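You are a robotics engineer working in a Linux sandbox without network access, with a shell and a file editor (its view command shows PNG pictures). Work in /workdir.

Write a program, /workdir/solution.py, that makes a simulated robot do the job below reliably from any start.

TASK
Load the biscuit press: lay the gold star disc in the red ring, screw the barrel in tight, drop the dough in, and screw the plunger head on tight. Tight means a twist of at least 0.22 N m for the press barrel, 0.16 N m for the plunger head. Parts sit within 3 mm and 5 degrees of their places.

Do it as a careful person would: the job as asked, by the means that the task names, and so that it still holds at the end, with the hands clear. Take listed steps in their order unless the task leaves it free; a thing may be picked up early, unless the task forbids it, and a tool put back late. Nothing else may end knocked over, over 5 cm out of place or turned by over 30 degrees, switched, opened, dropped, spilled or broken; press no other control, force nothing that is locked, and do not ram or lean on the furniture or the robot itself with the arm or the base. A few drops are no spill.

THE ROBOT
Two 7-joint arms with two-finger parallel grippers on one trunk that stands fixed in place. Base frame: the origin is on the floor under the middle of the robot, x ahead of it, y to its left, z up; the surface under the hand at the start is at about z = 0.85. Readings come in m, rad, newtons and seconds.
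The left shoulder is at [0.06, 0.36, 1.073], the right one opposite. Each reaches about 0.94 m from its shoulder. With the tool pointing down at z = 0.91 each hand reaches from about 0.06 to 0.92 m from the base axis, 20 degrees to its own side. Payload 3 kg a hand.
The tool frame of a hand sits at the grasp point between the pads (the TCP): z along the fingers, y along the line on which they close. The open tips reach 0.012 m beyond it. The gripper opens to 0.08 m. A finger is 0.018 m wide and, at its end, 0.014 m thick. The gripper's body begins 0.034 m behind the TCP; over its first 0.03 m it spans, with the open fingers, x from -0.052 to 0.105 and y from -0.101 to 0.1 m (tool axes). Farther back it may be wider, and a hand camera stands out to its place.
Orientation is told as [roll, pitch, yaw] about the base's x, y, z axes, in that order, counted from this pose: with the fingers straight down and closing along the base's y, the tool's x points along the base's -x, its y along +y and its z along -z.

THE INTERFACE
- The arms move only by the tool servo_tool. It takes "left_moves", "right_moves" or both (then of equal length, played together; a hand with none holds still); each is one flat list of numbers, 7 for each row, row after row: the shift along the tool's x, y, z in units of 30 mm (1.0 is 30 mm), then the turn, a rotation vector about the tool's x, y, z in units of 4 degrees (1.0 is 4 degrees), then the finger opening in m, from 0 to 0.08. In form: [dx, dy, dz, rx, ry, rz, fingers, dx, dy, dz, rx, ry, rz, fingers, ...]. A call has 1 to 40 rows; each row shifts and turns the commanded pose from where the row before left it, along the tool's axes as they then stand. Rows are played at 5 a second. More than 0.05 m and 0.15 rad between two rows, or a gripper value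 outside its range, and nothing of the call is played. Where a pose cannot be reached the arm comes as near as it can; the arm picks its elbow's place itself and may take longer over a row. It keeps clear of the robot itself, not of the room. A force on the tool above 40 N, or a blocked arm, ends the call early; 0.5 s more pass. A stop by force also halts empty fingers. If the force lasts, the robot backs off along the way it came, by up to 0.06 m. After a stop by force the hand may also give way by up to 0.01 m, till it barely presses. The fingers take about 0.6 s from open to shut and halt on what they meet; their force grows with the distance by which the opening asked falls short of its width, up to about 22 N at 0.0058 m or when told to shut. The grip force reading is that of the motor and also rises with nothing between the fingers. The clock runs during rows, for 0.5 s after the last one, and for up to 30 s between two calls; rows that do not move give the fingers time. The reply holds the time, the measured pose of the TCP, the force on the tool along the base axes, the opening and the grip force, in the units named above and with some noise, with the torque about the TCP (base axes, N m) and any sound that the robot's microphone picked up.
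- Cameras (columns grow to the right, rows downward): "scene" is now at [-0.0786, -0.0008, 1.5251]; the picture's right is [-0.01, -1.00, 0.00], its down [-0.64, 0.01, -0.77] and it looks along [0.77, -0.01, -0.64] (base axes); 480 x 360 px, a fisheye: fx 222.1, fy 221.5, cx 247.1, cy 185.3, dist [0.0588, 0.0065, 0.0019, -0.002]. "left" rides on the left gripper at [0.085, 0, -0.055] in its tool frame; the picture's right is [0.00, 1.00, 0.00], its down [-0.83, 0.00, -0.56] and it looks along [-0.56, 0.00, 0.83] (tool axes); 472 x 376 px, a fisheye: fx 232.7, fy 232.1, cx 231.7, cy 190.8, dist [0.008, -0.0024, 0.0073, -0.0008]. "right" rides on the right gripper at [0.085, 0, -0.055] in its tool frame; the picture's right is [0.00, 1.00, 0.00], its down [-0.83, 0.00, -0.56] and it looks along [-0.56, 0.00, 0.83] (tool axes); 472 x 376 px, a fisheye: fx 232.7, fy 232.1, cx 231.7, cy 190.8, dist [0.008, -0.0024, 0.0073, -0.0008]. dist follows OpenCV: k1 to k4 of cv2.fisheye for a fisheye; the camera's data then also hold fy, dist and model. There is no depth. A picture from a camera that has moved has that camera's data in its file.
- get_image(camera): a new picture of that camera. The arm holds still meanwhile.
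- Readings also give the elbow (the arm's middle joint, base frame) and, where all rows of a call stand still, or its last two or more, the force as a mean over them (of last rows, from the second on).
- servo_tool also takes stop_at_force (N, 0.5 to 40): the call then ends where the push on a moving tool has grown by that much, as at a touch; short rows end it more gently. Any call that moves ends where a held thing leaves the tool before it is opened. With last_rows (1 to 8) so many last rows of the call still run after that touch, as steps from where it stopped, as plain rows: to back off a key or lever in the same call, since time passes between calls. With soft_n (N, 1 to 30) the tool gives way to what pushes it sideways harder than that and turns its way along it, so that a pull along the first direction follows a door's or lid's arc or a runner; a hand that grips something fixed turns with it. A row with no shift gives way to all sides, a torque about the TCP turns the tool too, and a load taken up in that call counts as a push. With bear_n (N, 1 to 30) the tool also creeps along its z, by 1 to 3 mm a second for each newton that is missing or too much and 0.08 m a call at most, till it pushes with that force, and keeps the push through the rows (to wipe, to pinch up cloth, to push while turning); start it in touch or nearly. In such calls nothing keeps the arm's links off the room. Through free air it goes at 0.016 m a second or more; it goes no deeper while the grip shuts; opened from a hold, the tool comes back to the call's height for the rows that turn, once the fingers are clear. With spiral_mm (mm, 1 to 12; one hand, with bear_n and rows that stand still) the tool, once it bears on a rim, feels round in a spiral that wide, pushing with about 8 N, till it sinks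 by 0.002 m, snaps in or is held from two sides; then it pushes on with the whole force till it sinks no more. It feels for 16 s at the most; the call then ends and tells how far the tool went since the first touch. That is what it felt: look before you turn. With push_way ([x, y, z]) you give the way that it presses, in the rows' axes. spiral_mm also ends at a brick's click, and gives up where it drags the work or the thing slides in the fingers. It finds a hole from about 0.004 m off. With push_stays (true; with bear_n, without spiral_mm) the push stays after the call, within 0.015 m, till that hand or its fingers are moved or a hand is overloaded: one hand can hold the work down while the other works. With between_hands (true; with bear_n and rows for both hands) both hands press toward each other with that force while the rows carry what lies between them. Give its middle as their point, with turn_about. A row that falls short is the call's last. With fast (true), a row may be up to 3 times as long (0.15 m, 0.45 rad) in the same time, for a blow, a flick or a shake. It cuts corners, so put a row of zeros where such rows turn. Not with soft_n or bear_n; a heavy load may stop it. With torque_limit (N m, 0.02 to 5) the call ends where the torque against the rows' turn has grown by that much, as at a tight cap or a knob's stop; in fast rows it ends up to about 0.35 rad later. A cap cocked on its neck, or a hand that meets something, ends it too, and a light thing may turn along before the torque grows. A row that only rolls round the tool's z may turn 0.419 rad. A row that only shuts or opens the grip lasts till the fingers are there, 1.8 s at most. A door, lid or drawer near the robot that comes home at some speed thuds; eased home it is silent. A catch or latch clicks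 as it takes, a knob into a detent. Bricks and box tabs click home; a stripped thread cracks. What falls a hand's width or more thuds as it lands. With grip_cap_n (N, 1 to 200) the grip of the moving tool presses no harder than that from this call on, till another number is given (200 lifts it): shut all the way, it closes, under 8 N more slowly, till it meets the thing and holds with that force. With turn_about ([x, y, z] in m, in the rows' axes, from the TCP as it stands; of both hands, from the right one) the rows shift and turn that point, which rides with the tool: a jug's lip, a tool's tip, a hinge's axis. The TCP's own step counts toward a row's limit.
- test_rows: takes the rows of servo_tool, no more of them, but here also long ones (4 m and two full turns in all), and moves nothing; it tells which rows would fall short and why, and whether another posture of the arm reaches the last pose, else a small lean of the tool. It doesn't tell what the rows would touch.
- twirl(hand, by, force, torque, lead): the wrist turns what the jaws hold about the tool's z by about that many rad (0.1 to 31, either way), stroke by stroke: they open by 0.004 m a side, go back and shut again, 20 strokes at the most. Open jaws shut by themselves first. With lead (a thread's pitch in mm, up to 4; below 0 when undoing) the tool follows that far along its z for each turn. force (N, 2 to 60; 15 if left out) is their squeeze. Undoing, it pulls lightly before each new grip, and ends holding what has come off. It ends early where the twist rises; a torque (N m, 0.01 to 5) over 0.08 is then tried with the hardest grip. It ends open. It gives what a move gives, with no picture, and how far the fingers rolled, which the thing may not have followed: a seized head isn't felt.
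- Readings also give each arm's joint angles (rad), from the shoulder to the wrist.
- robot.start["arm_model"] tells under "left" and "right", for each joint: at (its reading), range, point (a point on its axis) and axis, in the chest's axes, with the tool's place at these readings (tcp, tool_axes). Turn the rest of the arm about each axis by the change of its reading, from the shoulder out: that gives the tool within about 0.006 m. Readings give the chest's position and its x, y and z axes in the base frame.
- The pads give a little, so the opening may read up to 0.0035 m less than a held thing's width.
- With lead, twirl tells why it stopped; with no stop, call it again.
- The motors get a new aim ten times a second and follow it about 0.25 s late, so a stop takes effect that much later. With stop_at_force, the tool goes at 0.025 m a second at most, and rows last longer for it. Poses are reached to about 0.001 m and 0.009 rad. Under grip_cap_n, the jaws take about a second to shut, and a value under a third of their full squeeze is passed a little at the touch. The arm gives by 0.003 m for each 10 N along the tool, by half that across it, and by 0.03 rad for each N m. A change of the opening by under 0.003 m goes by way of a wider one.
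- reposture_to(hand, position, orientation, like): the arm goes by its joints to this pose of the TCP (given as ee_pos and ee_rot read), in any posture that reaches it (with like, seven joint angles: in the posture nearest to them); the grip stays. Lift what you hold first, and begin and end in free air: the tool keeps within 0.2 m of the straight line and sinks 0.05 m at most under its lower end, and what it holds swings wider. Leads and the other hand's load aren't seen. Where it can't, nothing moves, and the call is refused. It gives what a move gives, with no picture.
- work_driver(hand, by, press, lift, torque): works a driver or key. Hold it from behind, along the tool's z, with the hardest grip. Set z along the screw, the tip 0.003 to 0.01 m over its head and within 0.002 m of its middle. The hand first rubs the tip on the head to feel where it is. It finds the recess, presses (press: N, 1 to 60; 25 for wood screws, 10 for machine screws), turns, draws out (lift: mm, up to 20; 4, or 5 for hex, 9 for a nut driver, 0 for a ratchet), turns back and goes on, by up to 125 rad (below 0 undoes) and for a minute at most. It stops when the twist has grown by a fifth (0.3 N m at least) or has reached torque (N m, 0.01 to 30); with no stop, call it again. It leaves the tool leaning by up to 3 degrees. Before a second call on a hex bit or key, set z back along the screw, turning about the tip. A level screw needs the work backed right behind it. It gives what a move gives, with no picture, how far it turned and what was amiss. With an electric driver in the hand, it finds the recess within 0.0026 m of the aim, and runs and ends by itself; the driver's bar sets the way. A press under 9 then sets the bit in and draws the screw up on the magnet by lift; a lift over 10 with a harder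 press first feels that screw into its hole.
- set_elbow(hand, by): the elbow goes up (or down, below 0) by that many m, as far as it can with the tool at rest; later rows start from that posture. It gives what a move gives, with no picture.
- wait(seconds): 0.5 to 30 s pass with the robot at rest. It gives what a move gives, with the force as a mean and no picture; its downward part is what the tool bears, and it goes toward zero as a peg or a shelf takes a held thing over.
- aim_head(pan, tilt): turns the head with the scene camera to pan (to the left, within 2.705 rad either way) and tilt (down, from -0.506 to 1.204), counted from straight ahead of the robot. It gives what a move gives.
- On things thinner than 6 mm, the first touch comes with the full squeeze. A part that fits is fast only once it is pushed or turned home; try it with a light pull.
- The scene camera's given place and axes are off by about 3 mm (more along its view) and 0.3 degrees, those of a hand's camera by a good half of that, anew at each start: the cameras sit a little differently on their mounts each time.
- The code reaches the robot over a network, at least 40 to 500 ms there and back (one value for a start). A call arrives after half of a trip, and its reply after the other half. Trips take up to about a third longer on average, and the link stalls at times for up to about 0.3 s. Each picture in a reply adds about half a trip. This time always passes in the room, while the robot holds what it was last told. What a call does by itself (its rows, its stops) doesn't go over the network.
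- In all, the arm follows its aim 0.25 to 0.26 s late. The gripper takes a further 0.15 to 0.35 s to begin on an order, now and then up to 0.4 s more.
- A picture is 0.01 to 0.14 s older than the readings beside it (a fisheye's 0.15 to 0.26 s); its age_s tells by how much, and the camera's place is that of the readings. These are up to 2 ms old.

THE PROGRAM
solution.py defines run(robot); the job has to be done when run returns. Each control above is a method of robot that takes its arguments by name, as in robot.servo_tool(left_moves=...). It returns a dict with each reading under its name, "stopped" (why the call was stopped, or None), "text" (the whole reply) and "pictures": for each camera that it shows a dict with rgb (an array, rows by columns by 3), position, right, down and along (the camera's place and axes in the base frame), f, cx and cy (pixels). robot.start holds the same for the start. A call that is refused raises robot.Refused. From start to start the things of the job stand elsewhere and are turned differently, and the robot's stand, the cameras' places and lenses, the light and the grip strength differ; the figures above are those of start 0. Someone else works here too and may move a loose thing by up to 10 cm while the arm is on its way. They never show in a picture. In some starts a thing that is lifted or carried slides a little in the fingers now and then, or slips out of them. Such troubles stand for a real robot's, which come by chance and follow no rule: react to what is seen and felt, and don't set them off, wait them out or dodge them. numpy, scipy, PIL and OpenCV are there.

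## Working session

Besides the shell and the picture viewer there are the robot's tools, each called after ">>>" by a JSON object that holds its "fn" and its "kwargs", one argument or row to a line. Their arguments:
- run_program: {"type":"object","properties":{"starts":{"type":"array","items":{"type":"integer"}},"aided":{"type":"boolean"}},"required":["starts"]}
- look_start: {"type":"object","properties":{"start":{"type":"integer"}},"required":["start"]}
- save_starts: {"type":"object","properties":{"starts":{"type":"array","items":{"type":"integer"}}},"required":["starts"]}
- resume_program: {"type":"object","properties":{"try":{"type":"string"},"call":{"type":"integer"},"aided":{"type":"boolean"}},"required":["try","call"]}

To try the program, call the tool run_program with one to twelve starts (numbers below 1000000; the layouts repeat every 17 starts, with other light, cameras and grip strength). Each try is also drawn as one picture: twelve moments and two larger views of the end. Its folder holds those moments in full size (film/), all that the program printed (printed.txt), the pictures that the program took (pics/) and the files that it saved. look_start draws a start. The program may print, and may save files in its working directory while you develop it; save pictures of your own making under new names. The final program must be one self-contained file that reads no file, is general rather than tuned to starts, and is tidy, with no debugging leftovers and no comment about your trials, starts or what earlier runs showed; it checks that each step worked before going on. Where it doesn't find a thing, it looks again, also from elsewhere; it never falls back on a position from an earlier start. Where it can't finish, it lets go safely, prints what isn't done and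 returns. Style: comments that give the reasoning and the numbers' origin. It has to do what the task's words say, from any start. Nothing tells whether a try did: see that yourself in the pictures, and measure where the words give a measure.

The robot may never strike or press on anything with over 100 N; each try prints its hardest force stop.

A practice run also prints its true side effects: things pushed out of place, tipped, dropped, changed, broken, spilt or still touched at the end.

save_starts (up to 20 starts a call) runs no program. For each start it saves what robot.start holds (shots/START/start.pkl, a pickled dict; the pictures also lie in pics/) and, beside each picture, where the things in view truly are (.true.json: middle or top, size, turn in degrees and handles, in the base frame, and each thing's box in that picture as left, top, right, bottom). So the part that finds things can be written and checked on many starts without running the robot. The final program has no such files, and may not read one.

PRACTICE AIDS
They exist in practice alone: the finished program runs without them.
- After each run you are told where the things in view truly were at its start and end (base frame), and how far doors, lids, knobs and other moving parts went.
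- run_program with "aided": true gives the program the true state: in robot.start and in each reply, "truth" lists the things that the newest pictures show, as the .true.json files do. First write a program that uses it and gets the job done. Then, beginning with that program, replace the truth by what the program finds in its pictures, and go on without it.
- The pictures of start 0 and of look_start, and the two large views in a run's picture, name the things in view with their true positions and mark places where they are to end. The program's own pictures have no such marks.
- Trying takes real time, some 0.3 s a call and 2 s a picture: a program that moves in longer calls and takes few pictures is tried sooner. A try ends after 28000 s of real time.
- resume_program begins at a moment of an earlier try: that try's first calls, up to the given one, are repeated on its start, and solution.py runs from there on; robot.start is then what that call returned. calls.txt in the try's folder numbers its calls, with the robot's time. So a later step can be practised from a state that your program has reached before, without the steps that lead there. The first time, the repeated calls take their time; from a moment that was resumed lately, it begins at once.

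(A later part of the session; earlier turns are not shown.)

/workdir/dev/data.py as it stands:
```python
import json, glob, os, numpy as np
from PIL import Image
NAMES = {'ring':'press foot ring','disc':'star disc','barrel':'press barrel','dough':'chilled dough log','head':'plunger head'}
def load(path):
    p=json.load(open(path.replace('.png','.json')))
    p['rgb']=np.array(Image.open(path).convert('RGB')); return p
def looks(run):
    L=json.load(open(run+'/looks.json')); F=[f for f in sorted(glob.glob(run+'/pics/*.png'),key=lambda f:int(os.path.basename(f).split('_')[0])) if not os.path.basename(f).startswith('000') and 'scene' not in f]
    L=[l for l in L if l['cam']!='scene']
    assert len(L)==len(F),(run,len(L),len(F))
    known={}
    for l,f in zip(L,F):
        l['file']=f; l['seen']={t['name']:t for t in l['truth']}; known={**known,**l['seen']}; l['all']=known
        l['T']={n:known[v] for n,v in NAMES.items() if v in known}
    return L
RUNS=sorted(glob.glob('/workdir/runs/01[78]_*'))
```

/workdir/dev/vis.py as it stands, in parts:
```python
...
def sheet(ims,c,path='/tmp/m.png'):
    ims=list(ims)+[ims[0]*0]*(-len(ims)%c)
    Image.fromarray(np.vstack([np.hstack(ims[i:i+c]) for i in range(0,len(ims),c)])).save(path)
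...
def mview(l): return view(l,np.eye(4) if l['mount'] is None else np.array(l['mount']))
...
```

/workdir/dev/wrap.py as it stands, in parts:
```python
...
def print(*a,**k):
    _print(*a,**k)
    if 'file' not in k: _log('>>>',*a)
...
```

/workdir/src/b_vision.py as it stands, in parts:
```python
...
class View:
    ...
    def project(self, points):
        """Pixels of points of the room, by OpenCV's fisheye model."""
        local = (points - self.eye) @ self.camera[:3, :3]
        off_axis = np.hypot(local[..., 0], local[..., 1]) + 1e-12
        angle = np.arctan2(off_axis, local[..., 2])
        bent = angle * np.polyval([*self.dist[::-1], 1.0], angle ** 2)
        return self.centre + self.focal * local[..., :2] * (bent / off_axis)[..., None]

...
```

>>> {"fn": "run_program", "kwargs": {
  "starts": [42,43,44,45,46,47],
  "aided": true
}}

```text
start 42: the program ran to its end; ended at 664 s after 323 calls; force stops 0; side effects: press head was dropped, not set down; press dough was dropped, not set down; picture: runs/027_start42/film.png
truly, at the start (base frame, m): press foot ring middle [0.698, -0.072, 0.863], turned -1.0 degrees; star disc middle [0.598, 0.162, 0.873], turned -99.0 degrees; chilled dough log middle [0.48, 0.173, 0.885], turned -133.0 degrees; press barrel middle [0.492, 0.071, 0.905], turned 142.0 degrees; plunger head middle [0.592, -0.251, 0.902], turned -20.0 degrees; dough dish middle [0.518, -0.035, 0.857], turned -90.0 degrees; flower disc middle [0.609, 0.233, 0.873], turned -99.0 degrees; disc stand middle [0.598, 0.162, 0.861], turned -99.0 degrees; ribbon disc middle [0.587, 0.091, 0.873], turned -99.0 degrees; pastry brush middle [0.82, -0.35, 0.855], turned -78.0 degrees
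truly, at the end (base frame, m): press foot ring middle [0.616, -0.113, 0.863], turned -46.0 degrees; press barrel middle [0.616, -0.113, 0.92], turned 52.0 degrees; plunger head middle [0.616, -0.113, 1.016], turned 4.0 degrees; flower disc middle [0.609, 0.234, 0.873], turned -99.0 degrees; disc stand middle [0.598, 0.163, 0.861], turned -99.0 degrees
Done: lay the star disc in the ring.
Done: screw the barrel in tight.
INJECTED dough row 11 of 24 from [0.48  0.172] -> [0.584, 0.034, 0.885] tilt 0 
Looking again, because the dough has slipped out.
Done: drop the dough in.
INJECTED head row 6 of 19 from [ 0.593 -0.25 ] -> [0.595, -0.222, 0.902] tilt 0 
Looking again, because the head has slipped out.
Done: screw the plunger head on tight.

start 43: the program ran to its end; ended at 627 s after 310 calls; force stops 0; side effects: press head was dropped, not set down; press dough was dropped, not set down; picture: runs/027_start43/film.png
truly, at the start (base frame, m): press foot ring middle [0.654, 0.046, 0.863], turned 49.0 degrees; star disc middle [0.521, 0.17, 0.873], turned -69.0 degrees; chilled dough log middle [0.483, -0.006, 0.885], turned 63.0 degrees; press barrel middle [0.547, -0.266, 0.905], turned -63.0 degrees; plunger head middle [0.629, -0.159, 0.902], turned -67.0 degrees; dough dish middle [0.518, -0.135, 0.857], turned -90.0 degrees; flower disc middle [0.496, 0.237, 0.873], turned -69.0 degrees; disc stand middle [0.521, 0.17, 0.861], turned -69.0 degrees; ribbon disc middle [0.546, 0.102, 0.873], turned -69.0 degrees; drying cloth middle [0.852, 0.139, 0.851]; pastry brush middle [0.82, -0.45, 0.855], turned -78.0 degrees
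truly, at the end (base frame, m): press foot ring middle [0.666, 0.034, 0.863], turned -22.0 degrees; press barrel middle [0.666, 0.034, 0.92], turned -118.0 degrees; plunger head middle [0.666, 0.034, 1.016], turned 10.0 degrees; flower disc middle [0.496, 0.237, 0.873], turned -69.0 degrees; disc stand middle [0.521, 0.17, 0.861], turned -69.0 degrees; dough dish middle [0.518, -0.135, 0.857], turned -90.0 degrees; ribbon disc middle [0.546, 0.102, 0.873], turned -69.0 degrees
Done: lay the star disc in the ring.
Done: screw the barrel in tight.
INJECTED dough row 7 of 19 from [ 0.482 -0.006] -> [0.548, 0.007, 0.885] tilt 0 
Looking again, because the dough has slipped out.
Done: drop the dough in.
INJECTED head row 12 of 28 from [ 0.629 -0.157] -> [0.645, -0.071, 0.902] tilt 0 
Looking again, because the head has slipped out.
Done: screw the plunger head on tight.

start 44: the program ran to its end; ended at 615 s after 167 calls; force stops 0; side effects: none; picture: runs/027_start44/film.png
truly, at the start (base frame, m): press foot ring middle [0.675, 0.015, 0.863], turned -119.0 degrees; star disc middle [0.602, 0.219, 0.873], turned -90.0 degrees; chilled dough log middle [0.499, 0.109, 0.885], turned 39.0 degrees; press barrel middle [0.69, -0.108, 0.905], turned 137.0 degrees; plunger head middle [0.552, -0.214, 0.902], turned 153.0 degrees; ribbon disc middle [0.602, 0.147, 0.873], turned -90.0 degrees; disc stand middle [0.602, 0.219, 0.861], turned -90.0 degrees; flower disc middle [0.602, 0.291, 0.873], turned -90.0 degrees; dough dish middle [0.518, -0.035, 0.857], turned -90.0 degrees; pastry brush middle [0.82, -0.35, 0.855], turned -78.0 degrees
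truly, at the end (base frame, m): press foot ring middle [0.68, 0.019, 0.863], turned -119.0 degrees; star disc middle [0.676, 0.017, 0.872], turned -55.0 degrees; chilled dough log middle [0.499, 0.109, 0.885], turned 39.0 degrees; press barrel middle [0.69, -0.108, 0.905], turned 137.0 degrees; plunger head middle [0.552, -0.214, 0.902], turned 153.0 degrees; flower disc middle [0.602, 0.291, 0.873], turned -90.0 degrees; disc stand middle [0.602, 0.219, 0.861], turned -90.0 degrees; ribbon disc middle [0.602, 0.147, 0.873], turned -90.0 degrees
Looking again, because the disc doesn't lie flat in the ring.
Looking again, because the disc doesn't lie flat in the ring.
Looking again, because the disc doesn't lie flat in the ring.
Looking again, because the disc doesn't lie flat in the ring.
Looking again, because the disc doesn't lie flat in the ring.
Looking again, because the disc doesn't lie flat in the ring.
Looking again, because the disc doesn't lie flat in the ring.
Looking again, because the disc doesn't lie flat in the ring.
Looking again, because the disc doesn't lie flat in the ring.
Looking again, because the disc doesn't lie flat in the ring.
Looking again, because the disc doesn't lie flat in the ring.
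Looking again, because the disc doesn't lie flat in the ring.
Not done: lay the star disc in the ring.
Not done: screw the barrel in tight.
Not done: drop the dough in.
Not done: screw the plunger head on tight.

start 45: the program ran to its end; ended at 674 s after 310 calls; force stops 0; side effects: press dough was dropped, not set down; press head was dropped, not set down; picture: runs/027_start45/film.png
truly, at the start (base frame, m): press foot ring middle [0.591, -0.245, 0.863], turned -9.0 degrees; star disc middle [0.618, 0.178, 0.873], turned -77.0 degrees; chilled dough log middle [0.73, 0.101, 0.885], turned -152.0 degrees; press barrel middle [0.598, 0.006, 0.905], turned 179.0 degrees; plunger head middle [0.753, -0.252, 0.902], turned 126.0 degrees; flower disc middle [0.602, 0.248, 0.873], turned -77.0 degrees; ribbon disc middle [0.634, 0.108, 0.873], turned -77.0 degrees; disc stand middle [0.618, 0.178, 0.861], turned -77.0 degrees; dough dish middle [0.568, -0.085, 0.857], turned -90.0 degrees; pastry brush middle [0.87, -0.4, 0.855], turned -78.0 degrees
truly, at the end (base frame, m): press foot ring middle [0.716, -0.003, 0.863], turned -34.0 degrees; press barrel middle [0.716, -0.003, 0.92], turned 83.0 degrees; plunger head middle [0.716, -0.003, 1.016], turned 176.0 degrees; flower disc middle [0.602, 0.248, 0.873], turned -77.0 degrees; disc stand middle [0.618, 0.178, 0.861], turned -77.0 degrees
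Done: lay the star disc in the ring.
Done: screw the barrel in tight.
INJECTED dough row 5 of 16 from [0.731 0.099] -> [0.751, 0.089, 0.885] tilt 0 
Looking again, because the dough has slipped out.
Done: drop the dough in.
INJECTED head row 9 of 25 from [ 0.755 -0.252] -> [0.74, -0.168, 0.902] tilt 0 
Looking again, because the head has slipped out.
Done: screw the plunger head on tight.

start 46: the program ran to its end; ended at 926 s after 452 calls; force stops 0; side effects: press dough was dropped, not set down; press head was dropped, not set down; picture: runs/027_start46/film.png
truly, at the start (base frame, m): press foot ring middle [0.531, 0.197, 0.863], turned 76.0 degrees; star disc middle [0.622, 0.224, 0.873], turned -91.0 degrees; chilled dough log middle [0.737, 0.085, 0.885], turned 56.0 degrees; press barrel middle [0.734, -0.01, 0.905], turned -64.0 degrees; plunger head middle [0.726, -0.132, 0.902], turned -36.0 degrees; flower disc middle [0.623, 0.296, 0.873], turned -91.0 degrees; dough dish middle [0.568, 0.015, 0.857], turned -90.0 degrees; disc stand middle [0.622, 0.224, 0.861], turned -91.0 degrees; ribbon disc middle [0.62, 0.152, 0.873], turned -91.0 degrees; tapered steel bowl middle [0.91, 0.02, 0.88], turned -90.0 degrees; pastry brush middle [0.87, -0.3, 0.855], turned -78.0 degrees
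truly, at the end (base frame, m): press foot ring middle [0.55, 0.184, 0.863], turned -19.0 degrees; press barrel middle [0.55, 0.184, 0.92], turned 176.0 degrees; plunger head middle [0.55, 0.184, 1.016], turned 23.0 degrees; flower disc middle [0.623, 0.298, 0.873], turned -93.0 degrees; disc stand middle [0.618, 0.227, 0.861], turned -94.0 degrees
Done: lay the star disc in the ring.
INJECTED barrel row 5 of 21 from [ 0.733 -0.011] -> [0.688, 0.037, 0.905] tilt 0 
Looking again, because the barrel has slipped out.
Done: lay the star disc in the ring.
Done: screw the barrel in tight.
INJECTED dough row 9 of 20 from [0.738 0.084] -> [0.704, 0.1, 0.871] tilt 90 
Looking again, because the dough has slipped out.
Looking again, because the fingers met something on their way down to the dough.
Looking again, because the fingers met something on their way down to the dough.
Done: drop the dough in.
INJECTED head row 10 of 26 from [ 0.724 -0.131] -> [0.653, -0.01, 0.902] tilt 0 
Looking again, because the head has slipped out.
Done: screw the plunger head on tight.

start 47: the program ran to its end; ended at 957 s after 428 calls; force stops 0; side effects: press dough was dropped, not set down; press head was dropped, not set down; picture: runs/027_start47/film.png
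truly, at the start (base frame, m): press foot ring middle [0.746, -0.081, 0.863], turned -123.0 degrees; star disc middle [0.553, 0.155, 0.873], turned -80.0 degrees; chilled dough log middle [0.66, -0.015, 0.885], turned 169.0 degrees; press barrel middle [0.725, 0.256, 0.905], turned -135.0 degrees; plunger head middle [0.693, 0.093, 0.902], turned -24.0 degrees; flower disc middle [0.54, 0.226, 0.873], turned -80.0 degrees; disc stand middle [0.553, 0.155, 0.861], turned -80.0 degrees; ribbon disc middle [0.565, 0.084, 0.873], turned -80.0 degrees; dough dish middle [0.568, -0.035, 0.857], turned -90.0 degrees; drying cloth middle [0.902, 0.238, 0.851]
truly, at the end (base frame, m): press foot ring middle [0.553, -0.152, 0.863], turned 145.0 degrees; press barrel middle [0.553, -0.152, 0.92], turned 78.0 degrees; plunger head middle [0.553, -0.152, 1.016], turned -34.0 degrees; flower disc middle [0.54, 0.226, 0.873], turned -80.0 degrees; disc stand middle [0.553, 0.155, 0.861], turned -80.0 degrees; ribbon disc middle [0.565, 0.084, 0.873], turned -80.0 degrees
Done: lay the star disc in the ring.
Done: screw the barrel in tight.
INJECTED dough row 6 of 19 from [ 0.66  -0.012] -> [0.66, -0.051, 0.885] tilt 0 
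Looking again, because the dough has slipped out.
Done: drop the dough in.
INJECTED head row 11 of 23 from [0.693 0.093] -> [0.737, -0.042, 0.871] tilt 108 
Looking again, because the head has slipped out.
Looking again, because the fingers met something on their way down to the head.
Looking again, because the fingers met something on their way down to the head.
Looking again, because the fingers met something on their way down to the head.
Done: screw the plunger head on tight.
```

```bash
cd /workdir; sed -n 1,34p runs/027_start44/log.txt | grep -v guess | cut -c1-260; echo; grep -A60 "INJECTED dough" runs/027_start46/log.txt | grep -v "guess \(head\|barrel\)"| cut -c1-240
```

```text
  1    2.1 parked right [-0.005 -0.531 -0.075  2.337 -0.04   1.335 -0.061] [ 0.4503 -0.3988  1.1706  0.      0.     -0.    ]
  6    9.1 parked left [ 0.024 -0.531 -0.103  2.335 -0.054  1.335 -0.052] [0.4508 0.4    1.1702 0.     0.     0.    ]
 10   14.8 survey [] set() head [ 0.55  -0.214  0.85 ] err [-2.4  0.1  0.5] tilt 0.0/0; barrel [ 0.688 -0.108  0.85 ] err [-1.6  0.1  0. ] tilt 0.0/0; ring [0.672 0.016 0.85 ] err [-3.3  0.9  0.5] tilt 0.0/0; disc [0.599 0.219 0.874] err [-2.9 -0.2  2.3] tilt 
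 11   47.5 parked right [-0.045 -0.532 -0.045  2.335 -0.024  1.337 -0.079] [ 0.4496 -0.3992  1.1715  0.      0.      0.    ]
 17   61.2 calibrate left sup 0.90 sight 1.00 err [0.2 0.1 0.5] tilt 0.0/0 [-0.3  1.8 -2.3]
 18   68.0 parked left [-0.853 -0.679  0.586  2.34   0.36   1.398 -0.438] [ 0.447   0.399   1.1686  0.004  -0.007   0.002 ]
 24   81.9 calibrate right sup 0.90 sight 1.00 err [-0.6 -0.6  0.5] tilt 0.0/0 [-0.4  1.1  2.7]
 26   91.1 parked right [-0.028 -0.529 -0.063  2.339 -0.03   1.335 -0.068] [ 0.4498 -0.4001  1.169   0.003   0.004  -0.005 ]
 31   99.3 parked left [-0.895 -0.682  0.611  2.325  0.375  1.408 -0.461] [ 0.4497  0.4013  1.1706  0.003  -0.007  -0.002 ]
 35  105.0 survey [] set() head [ 0.551 -0.214  0.85 ] err [-1.  -0.3  0.5] tilt 0.0/0; barrel [ 0.689 -0.109  0.85 ] err [-0.8 -1.1  0. ] tilt 0.0/0; ring [0.673 0.014 0.85 ] err [-1.9 -0.8  0.5] tilt 0.0/0; disc [0.601 0.218 0.872] err [-0.8 -0.8  0.7] tilt 
 36  137.6 parked right [-0.061 -0.532 -0.033  2.335 -0.014  1.335 -0.089] [ 0.45   -0.3996  1.1716  0.003  -0.004   0.002 ]
 38  141.2 follow grasp disc True sup 1.00 sight 1.00 err [ 0.6 -0.   0.6] tilt 0.5/0
 41  145.4 follow grasp disc True sup 1.00 sight 1.00 err [ 1.2 -1.6  0.2] tilt 0.8/0
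 43  149.8 feel_down False [0.6032 0.2162 0.8768] foot None
 45  152.9 TOOK disc left [ 0.6029  0.2172  0.8754  0.002   0.003  -1.46  ] w 0.0533 F 22.7 q [-0.518  0.468  0.778  2.157 -0.515  0.707 -0.852]
 46  152.9 PICKED disc sup 1.00 sight 0.75 err [ 1.2 -1.1 -0.8] tilt 0.8/1 [-0.5  1.2  3.7] [-0.6  1.2  3.6]
 48  157.1 held disc sup 1.00 sight 0.75 err [ 2.5 -1.2 -1.1] tilt 0.7/1 foot in tool [-0.7  1.3  4. ]
 48  157.1 follow put_on ring True sup 0.95 sight 0.82 err [1.2 0.3 0.5] tilt 0.0/0
 50  159.4 held disc sup 1.00 sight 0.75 err [ 2.3 -0.3 -0.7] tilt 0.7/2 foot in tool [-0.5  1.1  3.8]
 50  159.4 follow put_on ring True sup 0.90 sight 0.50 err [ 1.2 -0.   0.5] tilt 0.0/0
 52  162.6    STOP stopped in row 3 (left hand): the force on the tool changed by as much as was asked; the commanded pose now lies on the row's line, as far along as th

205  421.4 >>> INJECTED dough row 9 of 20 from [0.738 0.084] -> [0.704, 0.1, 0.871] tilt 90 
205  421.4 held dough sup 0.89 sight 0.71 err [-159.5   88.   157.6] tilt 0.3/90 foot in tool [-1.   0.1 55.7]
205  421.4 >>> Looking again, because the dough has slipped out.
212  434.5 parked left [-0.148 -0.529  0.037  2.34   0.017  1.328 -0.122] [ 0.4507  0.4004  1.1694  0.002  -0.003  -0.002 ]
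216  439.6    guess dough standing_guesses 0.00
216  439.6    guess dough fallen_guesses 0.97
216  439.6 survey [] {'disc'} head [ 0.726 -0.133  0.85 ] err [-0.3 -1.2  0.5] tilt 0.0/0; barrel [0.544 0.188 0.865] err [0.2 0.2 0.3] tilt 0.0/0; ring [0.544 0.188 0.85 ] err [0.2 0.2 0.5] tilt 0.0/0; dough [0.669 0.1   0.872] err [-0.3 -
217  454.9 parked right [-0.195 -0.522  0.073  2.33   0.038  1.335 -0.14 ] [ 0.4524 -0.4013  1.1702  0.002   0.003   0.    ]
219  458.1 follow grasp dough True sup 0.97 sight 1.00 err [-0.2 -0.4  2.3] tilt 93.7/90
222  461.2 follow grasp dough True sup 0.90 sight 1.00 err [-0.9 -0.4  1.9] tilt 92.7/90
223  465.0 feel_down False [0.7239 0.101  0.8722] foot None
225  467.7 TOOK dough left [ 0.7238  0.0998  0.8708  0.      0.024  -0.028 ] w 0.0412 F 33.9 q [ 0.182  0.764  0.243  1.477 -0.195  0.949  0.449]
228  476.9    STOP stopped in row 6 (left hand): the force on the tool changed by as much as was asked; the commanded pose now lies on the row's line, as far along as th
228  476.9 feel_down True [0.6902 0.0218 0.872 ] foot [0.7142 0.0721 0.8747]
230  479.6 let go
233  483.2 follow grasp dough True sup 0.59 sight 1.00 err [0.1 0.4 5.4] tilt 90.7/90
236  486.4 follow grasp dough True sup 0.69 sight 1.00 err [0.4 0.1 3.1] tilt 90.4/90
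238  491.0    STOP stopped in row 14 (left hand): the force on the tool changed by as much as was asked; the commanded pose now lies on the row's line, as far along as t
238  491.0 feel_down True [0.6915 0.0238 0.8815] foot None
238  491.0 >>> Looking again, because the fingers met something on their way down to the dough.
244  501.2 parked left [-0.126 -0.529  0.017  2.34   0.009  1.326 -0.113] [ 0.4511  0.401   1.1691  0.002  -0.004   0.    ]
248  506.2    guess dough standing_guesses 0.00
248  506.2    guess dough fallen_guesses 0.98
248  506.2 survey [] {'disc'} head [ 0.725 -0.134  0.85 ] err [-0.8 -0.5  0.5] tilt 0.0/0; barrel [0.544 0.188 0.865] err [ 0.1 -0.1  0.2] tilt 0.0/0; ring [0.544 0.188 0.85 ] err [ 0.1 -0.1  0.5] tilt 0.0/0; dough [0.681 0.008 0.873] err [
249  521.0 parked right [-0.234 -0.531  0.106  2.328  0.058  1.346 -0.152] [ 0.4504 -0.3993  1.1731  0.002   0.002  -0.002 ]
251  525.3 follow grasp dough True sup 0.88 sight 1.00 err [1.  1.2 3.4] tilt 89.3/90
254  528.1 follow grasp dough True sup 0.87 sight 1.00 err [0.9 0.9 1.3] tilt 89.3/90
255  532.1 feel_down False [0.6926 0.0329 0.8741] foot None
257  535.1 TOOK dough left [ 0.6941  0.0311  0.8719 -0.001  -0.049  -2.023 ] w 0.0407 F 34.2 q [ 0.274  0.754  0.246  1.499 -0.15   0.908 -1.475]
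260  546.5    STOP stopped in row 5 (left hand): the force on the tool changed by as much as was asked; the commanded pose now lies on the row's line, as far along as th
260  546.5 feel_down True [0.7048 0.0489 0.8726] foot [0.7156 0.0704 0.8714]
262  548.9 let go
264  553.1       | left hand out of reach, approached as far as the arm can: row 12 (row 12: the arm is stretched; short by 0.002 m and 0.105 rad)
265  553.1 follow grasp dough True sup 0.75 sight 1.00 err [-0.5  0.7  4.9] tilt 86.5/90
268  557.8 follow grasp dough True sup 0.91 sight 1.00 err [ 0.4 -1.1  2.4] tilt 87.4/90
270  563.0    STOP stopped in row 14 (left hand): the force on the tool changed by as much as was asked; the commanded pose now lies on the row's line, as far along as t
270  563.0 feel_down True [0.6924 0.0196 0.8801] foot None
270  563.0 >>> Looking again, because the fingers met something on their way down to the dough.
276  572.0 parked left [ 0.145 -0.541 -0.199  2.334 -0.106  1.34   0.   ] [0.4503 0.3995 1.1712 0.001  0.     0.002 ]
280  577.1    guess dough standing_guesses 0.00
280  577.1    guess dough fallen_guesses 0.94
280  577.1 survey [] {'disc'} head [ 0.725 -0.133  0.85 ] err [-0.6 -0.4  0.5] tilt 0.0/0; barrel [0.544 0.188 0.865] err [0.  0.5 0.4] tilt 0.0/0; ring [0.544 0.188 0.85 ] err [0.  0.5 0.5] tilt 0.0/0; dough [0.684 0.006 0.872] err [-0.2 -
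282  593.6 follow grasp dough True sup 0.91 sight 1.00 err [-1.2 -1.3  1.6] tilt 92.3/90
285  596.5 follow grasp dough True sup 0.96 sight 1.00 err [-1.4 -0.4  1.3] tilt 91.3/90
286  600.3 feel_down False [0.6901 0.0187 0.8738] foot None
287  602.1 TOOK dough right [0.6899 0.0187 0.8739 0.002  0.024  1.103 ] w 0.0409 F 34.1 q [ 0.218  0.878  0.459  1.332 -0.417  1.049 -0.356]
290  610.2    STOP stopped in row 5 (right hand): the force on the tool changed by as much as was asked; the commanded pose now lies on the row's line, as far along as t
290  610.2 feel_down True [ 0.5999 -0.2434  0.874 ] foot [ 0.5865 -0.2464  0.8729]
292  613.1 let go
295  616.8 follow grasp dough True sup 0.73 sight 1.00 err [-1.5 -0.6  5. ] tilt 88.7/90
298  619.8 follow grasp dough True sup 0.74 sight 1.00 err [-1.  -0.   3.2] tilt 87.7/90
299  623.6 feel_down False [ 0.6401 -0.2352  0.8745] foot None
300  625.3 TOOK dough right [ 0.6401 -0.2352  0.8744 -0.004   0.785   0.209 ] w 0.0409 F 33.6 q [ 0.026  0.946  0.293  1.152 -0.183  1.861  0.112]
303  634.2    STOP stopped in row 6 (right hand): the force on the tool changed by as much as was asked; the commanded pose now lies on the row's line, as far along as t
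303  634.2 feel_down True [ 0.6395 -0.2352  0.9034] foot [ 0.6409 -0.2344  0.8489]
```

```bash
cd /workdir; grep -A75 "INJECTED head" runs/027_start47/log.txt | grep -v "guess \(barrel\)"| cut -c1-220
```

```text
221  471.2 >>> INJECTED head row 11 of 23 from [0.693 0.093] -> [0.737, -0.042, 0.871] tilt 108 
221  471.2 held head sup 1.00 sight 0.77 err [-179.3 -119.2  173.9] tilt 0.3/108 foot in tool [ 0.3 -0.9 98.9]
221  471.2 SCREWED head rel b-r 294 h-b 120
221  471.2 >>> Looking again, because the head has slipped out.
227  479.6 parked left [ 0.009 -0.538 -0.093  2.342 -0.047  1.337 -0.059] [0.4483 0.4006 1.17   0.     0.     0.    ]
231  484.7    guess head standing_guesses 0.00
231  484.7    guess head fallen_guesses 0.81
231  484.7 survey [] {'disc', 'dough'} head [ 0.687 -0.03   0.888] err [-1.   0.7  1.1] tilt 107.2/108; barrel [ 0.561 -0.161  0.865] err [ 0.  -0.2  0. ] tilt 0.0/0; ring [ 0.561 -0.161  0.85 ] err [ 0.  -0.2  0.5] tilt
233  502.5 follow grasp head True sup 1.00 sight 0.98 err [-1.3  0.9  2.7] tilt 108.2/108
236  505.9 follow grasp head True sup 0.99 sight 0.98 err [-1.1  0.9  2.3] tilt 107.8/108
238  512.1 feel_down False [ 0.7387 -0.0395  0.8733] foot None
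240  514.4 TOOK head right [ 0.7384 -0.0417  0.8723  0.002   0.002  -0.228 ] w 0.0067 F 27.6 q [ 0.03   0.97   0.614  1.255 -0.564  1.087  0.925]
243  523.5    STOP stopped in row 4 (right hand): the force on the tool changed by as much as was asked; the commanded pose now lies on the row's line, as far along as t
243  523.5 feel_down True [ 0.7398 -0.1171  0.8772] foot [ 0.7575 -0.1666  0.8944]
245  526.2 let go
248  529.9 follow grasp head True sup 1.00 sight 0.98 err [-0.7 -0.3  2.9] tilt 108.8/108
251  533.0 follow grasp head True sup 0.99 sight 0.72 err [-1.2 -0.   0.7] tilt 108.1/108
252  537.5    STOP stopped in row 17 (right hand): the force on the tool changed by as much as was asked; the commanded pose now lies on the row's line, as far along as 
252  537.5 feel_down True [ 0.7341 -0.0963  0.8946] foot None
252  537.5 SCREWED head rel b-r 294 h-b 244
252  537.5 >>> Looking again, because the fingers met something on their way down to the head.
254  543.4 parked right [-0.675 -0.602  0.457  2.328  0.255  1.375 -0.339] [ 0.4494 -0.3994  1.1712 -0.002   0.002  -0.002 ]
259  551.0 parked left [-0.031 -0.538 -0.056  2.349 -0.026  1.326 -0.068] [ 0.4486  0.3989  1.1685 -0.004  -0.003   0.007 ]
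263  556.1    guess head standing_guesses 0.09
263  556.1    guess head fallen_guesses 0.88
263  556.1 survey [] {'disc', 'dough'} head [ 0.758 -0.163  0.887] err [ 0.9 -1.7 -0.2] tilt 108.2/108; barrel [ 0.561 -0.162  0.865] err [ 0.3 -0.5  0. ] tilt 0.0/0; ring [ 0.561 -0.162  0.85 ] err [ 0.3 -0.5  0.5] tilt
265  590.5 follow grasp head True sup 1.00 sight 0.98 err [-0.5 -0.2  1.8] tilt 108.7/108
268  593.9 follow grasp head True sup 1.00 sight 0.74 err [-1.5  0.   1.1] tilt 108.2/108
270  599.2    STOP stopped in row 16 (right hand): the force on the tool changed by as much as was asked; the commanded pose now lies on the row's line, as far along as 
270  599.2 feel_down True [ 0.7337 -0.098   0.8908] foot None
270  599.2 SCREWED head rel b-r 294 h-b 244
270  599.2 >>> Looking again, because the fingers met something on their way down to the head.
272  605.1 parked right [-0.853 -0.656  0.583  2.32   0.346  1.403 -0.431] [ 0.4504 -0.4013  1.1715 -0.002   0.      0.    ]
277  612.5 parked left [-0.066 -0.525 -0.03   2.337 -0.01   1.333 -0.091] [ 0.4511  0.3996  1.1691 -0.005   0.002  -0.002 ]
281  617.6    guess head standing_guesses 0.09
281  617.6    guess head fallen_guesses 0.88
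281  617.6 survey [] {'disc', 'dough'} head [ 0.758 -0.162  0.888] err [ 0.7 -1.5 -0. ] tilt 108.4/108; barrel [ 0.561 -0.161  0.865] err [0.1 0.  0.3] tilt 0.0/0; ring [ 0.561 -0.161  0.85 ] err [0.1 0.  0.5] tilt 0.0/0
283  637.4 follow grasp head True sup 0.96 sight 0.98 err [-0.6 -0.2  1.7] tilt 108.6/108
286  640.5 follow grasp head True sup 1.00 sight 0.74 err [-1.2 -0.1  1.1] tilt 108.2/108
287  645.0    STOP stopped in row 18 (right hand): the force on the tool changed by as much as was asked; the commanded pose now lies on the row's line, as far along as 
287  645.0 feel_down True [ 0.7343 -0.0978  0.8866] foot None
287  645.0 SCREWED head rel b-r 294 h-b 244
287  645.0 >>> Looking again, because the fingers met something on their way down to the head.
290  652.8 parked right [-0.286 -0.532  0.145  2.332  0.077  1.335 -0.18 ] [ 0.4517 -0.4031  1.1717  0.     -0.003   0.    ]
295  660.2 parked left [-0.096 -0.529 -0.009  2.34  -0.002  1.326 -0.099] [ 0.4509  0.401   1.17   -0.002  -0.005   0.004 ]
299  665.4    guess head standing_guesses 0.08
299  665.4    guess head fallen_guesses 0.86
299  665.4 survey [] {'disc', 'dough'} head [ 0.758 -0.163  0.887] err [ 0.7 -1.7  0. ] tilt 108.2/108; barrel [ 0.561 -0.161  0.866] err [ 0.1 -0.3  0.7] tilt 0.0/0; ring [ 0.561 -0.161  0.85 ] err [ 0.1 -0.3  0.5] tilt
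301  683.0 follow grasp head True sup 1.00 sight 0.98 err [-0.5 -0.3  1.7] tilt 108.7/108
304  686.2 follow grasp head True sup 1.00 sight 0.72 err [-1.1 -0.1  0.7] tilt 108.0/108
305  691.7 feel_down False [ 0.7333 -0.0972  0.8673] foot None
306  693.0 TOOK head right [ 0.7333 -0.0972  0.8673  0.005   0.784   1.93  ] w 0.0069 F 27.2 q [ 0.284  0.956  0.405  1.257 -1.112  1.417 -0.916]
309  701.9    STOP stopped in row 6 (right hand): the force on the tool changed by as much as was asked; the commanded pose now lies on the row's line, as far along as t
309  701.9 feel_down True [ 0.7357 -0.0991  0.9281] foot [ 0.7426 -0.1187  0.8604]
311  704.5 let go
314  714.9 parked right [-0.398 -0.552  0.236  2.353  0.133  1.325 -0.232] [ 0.4496 -0.4015  1.1659  0.003  -0.007   0.004 ]
319  722.3 parked left [-0.119 -0.536  0.014  2.342  0.012  1.335 -0.106] [ 0.448   0.3991  1.1699 -0.005   0.002   0.005 ]
323  727.5    guess head standing_guesses 0.84
323  727.5 survey [] {'disc', 'dough'} head [ 0.737 -0.126  0.85 ] err [ 0.8 -0.9  0.5] tilt 0.0/0; barrel [ 0.561 -0.161  0.866] err [-0.1 -0.4  0.8] tilt 0.0/0; ring [ 0.561 -0.161  0.85 ] err [-0.1 -0.4  0.5] tilt 0.0
325  759.9 follow grasp head True sup 0.72 sight 0.93 err [1.1 0.4 0.5] tilt 0.0/0
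328  762.8 follow grasp head True sup 0.87 sight 0.92 err [0.6 0.2 0.5] tilt 0.0/0
329  766.1 feel_down False [ 0.738  -0.1243  0.9475] foot None
332  769.5 TOOK head right [ 0.7362 -0.1256  0.9486 -0.002   0.      0.349 ] w 0.0134 F 27.0 q [-0.066  0.709  0.531  1.449 -0.384  1.087  0.187]
333  769.5 PICKED head sup 0.95 sight 0.78 err [0.4 0.3 0.5] tilt 0.0/0 [-0.5  1.  98.6] [ 0.3  0.9 97.4]
335  773.7 held head sup 0.99 sight 0.78 err [-0.   0.3  0.4] tilt 0.2/0 foot in tool [-0.6  0.7 98.3]
335  773.7 follow put_on ring+barrel True sup 0.65 sight 0.31 err [0.6 0.3 0.8] tilt 0.0/0
337  775.3 held head sup 1.00 sight 0.78 err [-0.6  0.4 -0.4] tilt 0.5/1 foot in tool [-0.3  0.8 98.2]
337  775.3 follow put_on ring+barrel True sup 0.67 sight 0.31 err [0.5 0.1 0.8] tilt 0.0/0
342  781.3    STOP stopped in row 4 (right hand): the force on the tool changed by as much as was asked; the commanded pose now lies on the row's line, as far along as t
```

```bash
cd /workdir; sed -n 34,42p runs/027_start44/log.txt | grep -v guess | cut -c1-260; grep -c reposture runs/027_*/calls.txt; grep -h "PICKED disc\|held disc\|follow put_on ring True\|lay_disc" runs/02[567]_*/log.txt | cut -c1-130 | head -100
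```

```text
 52  162.6    STOP stopped in row 3 (left hand): the force on the tool changed by as much as was asked; the commanded pose now lies on the row's line, as far along as th
 52  162.6 feel_down True [0.6753 0.0145 0.8902] foot [0.6764 0.0147 0.8864]
 54  165.6 let go
 55  165.6 follow lay_disc disc True sup 0.49 sight 0.55 err [ 6.2 -5.1 -3. ] tilt 1.4/23
 55  165.6 >>> Looking again, because the disc doesn't lie flat in the ring.
 61  175.3 parked left [-0.41  -0.546  0.251  2.332  0.129  1.346 -0.22 ] [0.4509 0.3999 1.1709 0.004  0.001  0.004 ]
runs/027_start42/calls.txt:1
runs/027_start43/calls.txt:2
runs/027_start44/calls.txt:2
runs/027_start45/calls.txt:0
runs/027_start46/calls.txt:2
runs/027_start47/calls.txt:3
 53  130.9 PICKED disc sup 1.00 sight 0.77 err [-1.  -1.2 -0.8] tilt 1.3/1 [-0.4  0.2  5.6] [-1.4  0.5  6.1]
 55  136.7 held disc sup 1.00 sight 0.75 err [ 1.1 -0.8 -0.9] tilt 1.0/1 foot in tool [-0.3 -0.   5.6]
 55  136.7 follow put_on ring True sup 0.93 sight 1.00 err [-0.1 -0.2  0.5] tilt 0.0/0
 57  139.5 held disc sup 1.00 sight 0.75 err [ 1.2 -0.4 -0.9] tilt 0.4/2 foot in tool [0.1 0.1 5.5]
 57  139.5 follow put_on ring True sup 0.81 sight 0.53 err [ 0.3 -0.2  0.5] tilt 0.0/0
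 62  145.5 follow lay_disc disc True sup 1.00 sight 0.61 err [ 0.5 -0.6  0.1] tilt 0.2/0
 71  163.3 follow put_on ring True sup 0.87 sight 0.65 err [ 0.1 -0.4  0.5] tilt 0.0/0
 73  165.7 follow put_on ring True sup 0.92 sight 0.62 err [ 0.2 -0.3  0.5] tilt 0.0/0
 43  116.1 PICKED disc sup 1.00 sight 0.75 err [ 0.1 -0.7 -0.2] tilt 0.4/1 [-0.4 -0.2  3.9] [-1.5 -0.3  4.6]
 45  119.9 held disc sup 1.00 sight 0.73 err [0.2 0.2 0.6] tilt 1.5/1 foot in tool [0.  0.2 3.6]
 45  119.9 follow put_on ring True sup 0.94 sight 0.86 err [-0.4  0.3  0.5] tilt 0.0/0
 47  121.8 held disc sup 1.00 sight 0.73 err [0.2 0.  1.3] tilt 0.3/2 foot in tool [0.  0.  3.2]
 47  121.8 follow put_on ring True sup 0.92 sight 0.51 err [-0.5  0.1  0.5] tilt 0.0/0
 55  130.2 follow lay_disc disc True sup 0.84 sight 0.34 err [ 0.8 -1.2 -0.4] tilt 0.7/0
 66  150.5 follow put_on ring True sup 0.98 sight 0.60 err [0.7 0.7 0.5] tilt 0.0/0
 68  152.4 follow put_on ring True sup 0.98 sight 0.61 err [0.6 1.  0.5] tilt 0.0/0
 57  121.1 PICKED disc sup 1.00 sight 0.75 err [-0.2 -0.4 -0.8] tilt 0.9/0 [ 1.  -0.2  4.7] [-0.1 -0.1  5.5]
 59  126.2 held disc sup 0.98 sight 0.73 err [0.  0.9 0.1] tilt 0.9/1 foot in tool [ 1.  -0.6  4.1]
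 59  126.2 follow put_on ring True sup 0.88 sight 1.00 err [-0.1  0.6  0.5] tilt 0.0/0
 61  128.2 held disc sup 0.98 sight 0.75 err [-1.1  0.6 -0.5] tilt 0.7/1 foot in tool [ 0.6 -0.4  4.4]
 61  128.2 follow put_on ring True sup 0.68 sight 0.56 err [-0.4  0.5  0.5] tilt 0.0/0
 66  133.4 follow lay_disc disc True sup 1.00 sight 0.55 err [0.3 0.2 0.6] tilt 0.1/0
 75  149.7 follow put_on ring True sup 0.90 sight 0.64 err [-1.   0.8  0.5] tilt 0.0/0
 77  151.5 follow put_on ring True sup 1.00 sight 0.62 err [-0.5  0.8  0.5] tilt 0.0/0
 43  101.7 PICKED disc sup 1.00 sight 0.75 err [-0.3  0.8 -0.1] tilt 0.7/0 [-0.7  0.9  4.2] [-0.7  0.9  4.2]
 45  105.6 held disc sup 1.00 sight 0.73 err [ 1.4  1.1 -0.2] tilt 1.5/1 foot in tool [-0.9  0.7  5.1]
 45  105.6 follow put_on ring True sup 1.00 sight 0.81 err [-0.2  0.1  0.5] tilt 0.0/0
 47  107.3 held disc sup 1.00 sight 0.75 err [ 0.3  1.4 -0.4] tilt 1.0/1 foot in tool [-0.   1.   4.5]
 47  107.3 follow put_on ring True sup 1.00 sight 0.51 err [-0.2  0.4  0.5] tilt 0.0/0
 54  114.1 follow lay_disc disc True sup 0.85 sight 0.36 err [ 0.1  1.  -0.6] tilt 0.6/0
 65  134.6 follow put_on ring True sup 0.89 sight 0.66 err [0.5 0.4 0.5] tilt 0.0/0
 67  136.6 follow put_on ring True sup 1.00 sight 0.62 err [0.2 0.9 0.5] tilt 0.0/0
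 54  139.6 PICKED disc sup 1.00 sight 0.75 err [ 0.1 -1.6 -1. ] tilt 0.3/1 [-0.  -0.4  5.4] [-0.4 -0.4  5.6]
 56  144.5 held disc sup 1.00 sight 0.75 err [ 0.5 -0.9 -0.5] tilt 1.1/1 foot in tool [ 0.7 -0.5  5. ]
 56  144.5 follow put_on ring True sup 0.97 sight 1.00 err [-0.2  0.8  0.5] tilt 0.0/0
 58  146.8 held disc sup 1.00 sight 0.75 err [ 0.1 -0.6  0.2] tilt 0.5/1 foot in tool [ 0.7 -0.1  4.8]
 58  146.8 follow put_on ring True sup 0.96 sight 0.53 err [0.2 0.3 0.5] tilt 0.0/0
 62  151.3 follow lay_disc disc True sup 1.00 sight 0.59 err [0.3 0.5 0.5] tilt 0.4/0
 72  172.4 follow put_on ring True sup 0.63 sight 0.75 err [ 0.8 -1.5  0.5] tilt 0.0/0
 74  175.4 follow put_on ring True sup 0.97 sight 0.64 err [-0.1 -0.3  0.5] tilt 0.0/0
 55  134.0 PICKED disc sup 1.00 sight 0.75 err [-0.1  1.7 -0.5] tilt 0.7/1 [-1.5  0.1  4.3] [-1.4  0.1  4.2]
 57  141.2 held disc sup 1.00 sight 0.75 err [ 1.8 -0.5  0.4] tilt 0.8/1 foot in tool [-1.2  1.   3.7]
 57  141.2 follow put_on ring True sup 0.94 sight 1.00 err [ 0.5 -0.6  0.5] tilt 0.0/0
 59  144.3 held disc sup 1.00 sight 0.73 err [ 1.7 -1.1 -0.5] tilt 0.1/0 foot in tool [-1.4  1.1  4.1]
 59  144.3 follow put_on ring True sup 0.93 sight 0.49 err [ 1.  -0.6  0.5] tilt 0.0/0
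 67  154.5 follow lay_disc disc True sup 1.00 sight 0.59 err [0.3 0.4 1.1] tilt 0.5/0
 77  173.6 follow put_on ring True sup 0.94 sight 0.65 err [ 1.3 -0.   0.5] tilt 0.0/0
 79  175.9 follow put_on ring True sup 1.00 sight 0.62 err [1.2 0.1 0.5] tilt 0.0/0
 43  100.8 PICKED disc sup 1.00 sight 0.75 err [ 0.4 -1.1 -0.5] tilt 0.3/1 [0.6 0.5 5.8] [0.3 0.5 5.9]
 45  104.6 held disc sup 1.00 sight 0.75 err [ 0.7 -1.1  0.2] tilt 0.5/0 foot in tool [1.1 0.4 5.5]
 45  104.6 follow put_on ring True sup 0.85 sight 0.79 err [ 0.8 -1.   0.5] tilt 0.0/0
 47  106.5 held disc sup 1.00 sight 0.75 err [ 0.2 -0.1  0.9] tilt 1.4/0 foot in tool [1.6 0.2 4.7]
 47  106.5 follow put_on ring True sup 0.78 sight 0.49 err [ 0.7 -1.2  0.5] tilt 0.0/0
 52  111.8 follow lay_disc disc True sup 1.00 sight 0.41 err [ 1.2 -1.7 -0.1] tilt 0.4/0
 55  146.5 PICKED disc sup 1.00 sight 0.75 err [ 0.  -0.6 -0.4] tilt 0.7/1 [-0.4 -0.2  5.7] [-1.2 -0.1  6.2]
 58  156.2 held disc sup 1.00 sight 0.75 err [-106.6  -60.2   77.6] tilt 0.2/26 foot in tool [-0.4 -0.2  5.7]
 42   97.7 PICKED disc sup 1.00 sight 0.75 err [ 0.3 -0.6  0.8] tilt 0.5/0 [-1.   0.3  5.7] [-2.6  0.2  7. ]
 44  101.2 held disc sup 1.00 sight 0.75 err [0.5 0.3 1. ] tilt 0.5/1 foot in tool [-0.2  0.2  5.7]
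 44  101.2 follow put_on ring True sup 0.95 sight 0.81 err [ 0.5 -0.3  0.5] tilt 0.0/0
 46  103.1 held disc sup 1.00 sight 0.75 err [-0.2  0.2  0.6] tilt 0.7/1 foot in tool [-0.2  0.1  4.9]
 46  103.1 follow put_on ring True sup 0.88 sight 0.51 err [ 0.4 -0.5  0.5] tilt 0.0/0
 53  110.5 follow lay_disc disc True sup 0.97 sight 0.61 err [ 0.7 -0.4  0.8] tilt 0.7/0
 43  110.7 PICKED disc sup 1.00 sight 0.77 err [ 0.9 -2.2 -0.4] tilt 0.8/0 [-0.   0.2  5.4] [-0.5  0.2  5.7]
 46  119.0 held disc sup 1.00 sight 0.77 err [-21.7 -60.1 133.5] tilt 0.3/0 foot in tool [-0.   0.2  5.4]
 96  217.9 PICKED disc sup 0.98 sight 0.73 err [ 1.6 -2.  -0.5] tilt 0.5/0 [1.2 0.7 4.9] [-0.4  0.6  6. ]
 98  221.4 held disc sup 1.00 sight 0.77 err [0.2 0.  0.7] tilt 1.4/0 foot in tool [2.9 0.7 3.9]
 98  221.4 follow put_on ring True sup 0.99 sight 1.00 err [0.8 0.2 0.5] tilt 0.0/0
100  223.3 held disc sup 1.00 sight 0.77 err [0.3 0.7 1.1] tilt 0.1/1 foot in tool [2.7 0.4 3.8]
100  223.3 follow put_on ring True sup 0.76 sight 0.56 err [0.7 0.2 0.5] tilt 0.0/0
108  232.2 follow lay_disc disc True sup 0.94 sight 0.59 err [ 0.  -0.   1.5] tilt 0.7/0
 43  103.5 PICKED disc sup 1.00 sight 0.75 err [-0.2 -0.8  0.1] tilt 1.2/0 [ 1.3 -0.4  3.8] [ 0.7 -0.4  4.3]
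 45  107.2 held disc sup 1.00 sight 0.77 err [-0.3 -0.   0.8] tilt 0.7/1 foot in tool [ 1.3 -0.2  3.8]
 45  107.2 follow put_on ring True sup 0.97 sight 0.82 err [-0.4 -0.4  0.5] tilt 0.0/0
 47  109.3 held disc sup 1.00 sight 0.75 err [ 0.2 -0.   0.5] tilt 0.4/1 foot in tool [ 0.9 -0.4  3.7]
 47  109.3 follow put_on ring True sup 0.94 sight 0.51 err [-0.4 -0.4  0.5] tilt 0.0/0
 55  118.7 follow lay_disc disc True sup 1.00 sight 0.62 err [-0.2 -0.7  0.6] tilt 0.2/0
 42  101.0 PICKED disc sup 0.98 sight 0.75 err [ 0.4 -0.8 -0.3] tilt 1.0/0 [0.4 0.2 4.6] [-0.8  0.3  5.6]
 45  109.1 held disc sup 0.98 sight 0.75 err [ -58.5 -167.8   58.8] tilt 0.2/0 foot in tool [0.4 0.2 4.6]
 63  151.9 PICKED disc sup 0.98 sight 0.73 err [ 0.4 -1.7 -0.4] tilt 0.9/0 [-1.2  0.8  4.8] [-2.2  0.7  5.8]
 65  155.6 held disc sup 1.00 sight 0.75 err [0.4 0.1 0.5] tilt 1.0/1 foot in tool [-0.2  0.4  4.2]
 65  155.6 follow put_on ring True sup 0.91 sight 0.86 err [-0.1 -0.1  0.5] tilt 0.0/0
 67  157.7 held disc sup 1.00 sight 0.75 err [0.5 0.5 0.6] tilt 0.5/2 foot in tool [0.1 0.9 4. ]
 67  157.7 follow put_on ring True sup 0.77 sight 0.53 err [ 0.1 -0.1  0.5] tilt 0.0/0
 73  164.4 follow lay_disc disc True sup 1.00 sight 0.50 err [-0.2  0.3  1. ] tilt 0.5/0
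 69  170.1 PICKED disc sup 1.00 sight 0.75 err [ 0.3 -0.5 -0.8] tilt 0.6/0 [0.6 0.4 3.6] [-0.6  0.4  4.5]
 71  176.6 held disc sup 1.00 sight 0.75 err [ 0.4  0.5 -0. ] tilt 0.6/1 foot in tool [1.5 0.8 3. ]
 71  176.6 follow put_on ring True sup 0.94 sight 1.00 err [0.1 0.6 0.5] tilt 0.0/0
 73  179.8 held disc sup 1.00 sight 0.75 err [0.2 0.6 1.2] tilt 0.5/1 foot in tool [1.9 0.5 2.5]
 73  179.8 follow put_on ring True sup 0.93 sight 0.53 err [0.1 0.2 0.5] tilt 0.0/0
 78  186.7 follow lay_disc disc True sup 0.97 sight 0.52 err [0.6 0.2 0. ] tilt 0.4/0
 87  204.2 follow put_on ring True sup 0.92 sight 0.62 err [0.3 0.8 0.5] tilt 0.0/0
 89  206.8 follow put_on ring True sup 0.96 sight 0.62 err [0.3 0.7 0.5] tilt 0.0/0
 58  132.3 PICKED disc sup 0.98 sight 0.73 err [-0.2 -1.2 -0.5] tilt 1.4/0 [-0.7 -0.7  4.7] [-0.9 -0.4  5.2]
 60  136.8 held disc sup 1.00 sight 0.73 err [-0.4 -1.5 -0.5] tilt 1.0/1 foot in tool [-0.9 -1.1  4.7]
 60  136.8 follow put_on ring True sup 0.90 sight 1.00 err [-1.  -0.1  0.5] tilt 0.0/0
 62  139.1 held disc sup 1.00 sight 0.73 err [-0.3 -1.4 -0.4] tilt 0.5/2 foot in tool [-0.8 -0.8  4.5]
 62  139.1 follow put_on ring True sup 0.81 sight 0.53 err [-0.9 -0.3  0.5] tilt 0.0/0
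 70  147.8 follow lay_disc disc True sup 1.00 sight 0.41 err [-0.6 -1.5 -0.4] tilt 0.4/0
 82  167.8 follow put_on ring True sup 0.88 sight 0.62 err [-0.5 -0.7  0.5] tilt 0.0/0
 84  169.9 follow put_on ring True sup 1.00 sight 0.61 err [-0.4 -0.6  0.5] tilt 0.0/0
```

```bash
cd /workdir/dev; cat > t_tmp.py <<'E'
from vis import *
L=looks('/workdir/runs/027_start44'); ims=[]
for l in L:
    if 40<=l['n']<=56:
        v=mview(l); print(l['n'],l['tag'],np.array(l['pose']),l['w'],{n:(l['T'][n]['centre'],l['T'][n]['tilt']) for n in ('disc','ring')})
        p=v.project(np.array(l['T']['disc']['centre'])); im=(np.clip(v.rgb/2.2,0,1)**.7*255).astype(np.uint8)
        ims.append(cv2.resize(cv2.getRectSubPix(im,(220,220),tuple(map(float,p))),(420,420),interpolation=cv2.INTER_CUBIC))
sheet(ims,3)
E
python t_tmp.py
```

```text
41 grasp [ 0.6   0.22  0.91  0.   -0.   -1.46] 0.0678 {'disc': ([0.602, 0.219, 0.873], 0), 'ring': ([0.675, 0.015, 0.863], 0)}
46 pick [ 0.6   0.22  0.88  0.    0.   -1.46] 0.0533 {'disc': ([0.603, 0.218, 0.874], 1), 'ring': ([0.675, 0.015, 0.863], 0)}
48 look_at_held [ 0.67  0.01  0.93 -0.   -0.01 -0.85] 0.0533 {'disc': ([0.669, 0.013, 0.933], 1), 'ring': ([0.675, 0.015, 0.863], 0)}
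50 look_at_held [ 0.68  0.02  0.89 -0.01 -0.02 -0.85] 0.0533 {'disc': ([0.674, 0.017, 0.893], 2), 'ring': ([0.675, 0.015, 0.863], 0)}
55 lay_disc [ 0.67  0.02  0.94 -0.02 -0.03 -0.85] 0.0673 {'disc': ([0.676, 0.017, 0.872], 23), 'ring': ([0.68, 0.019, 0.863], 0)}
```

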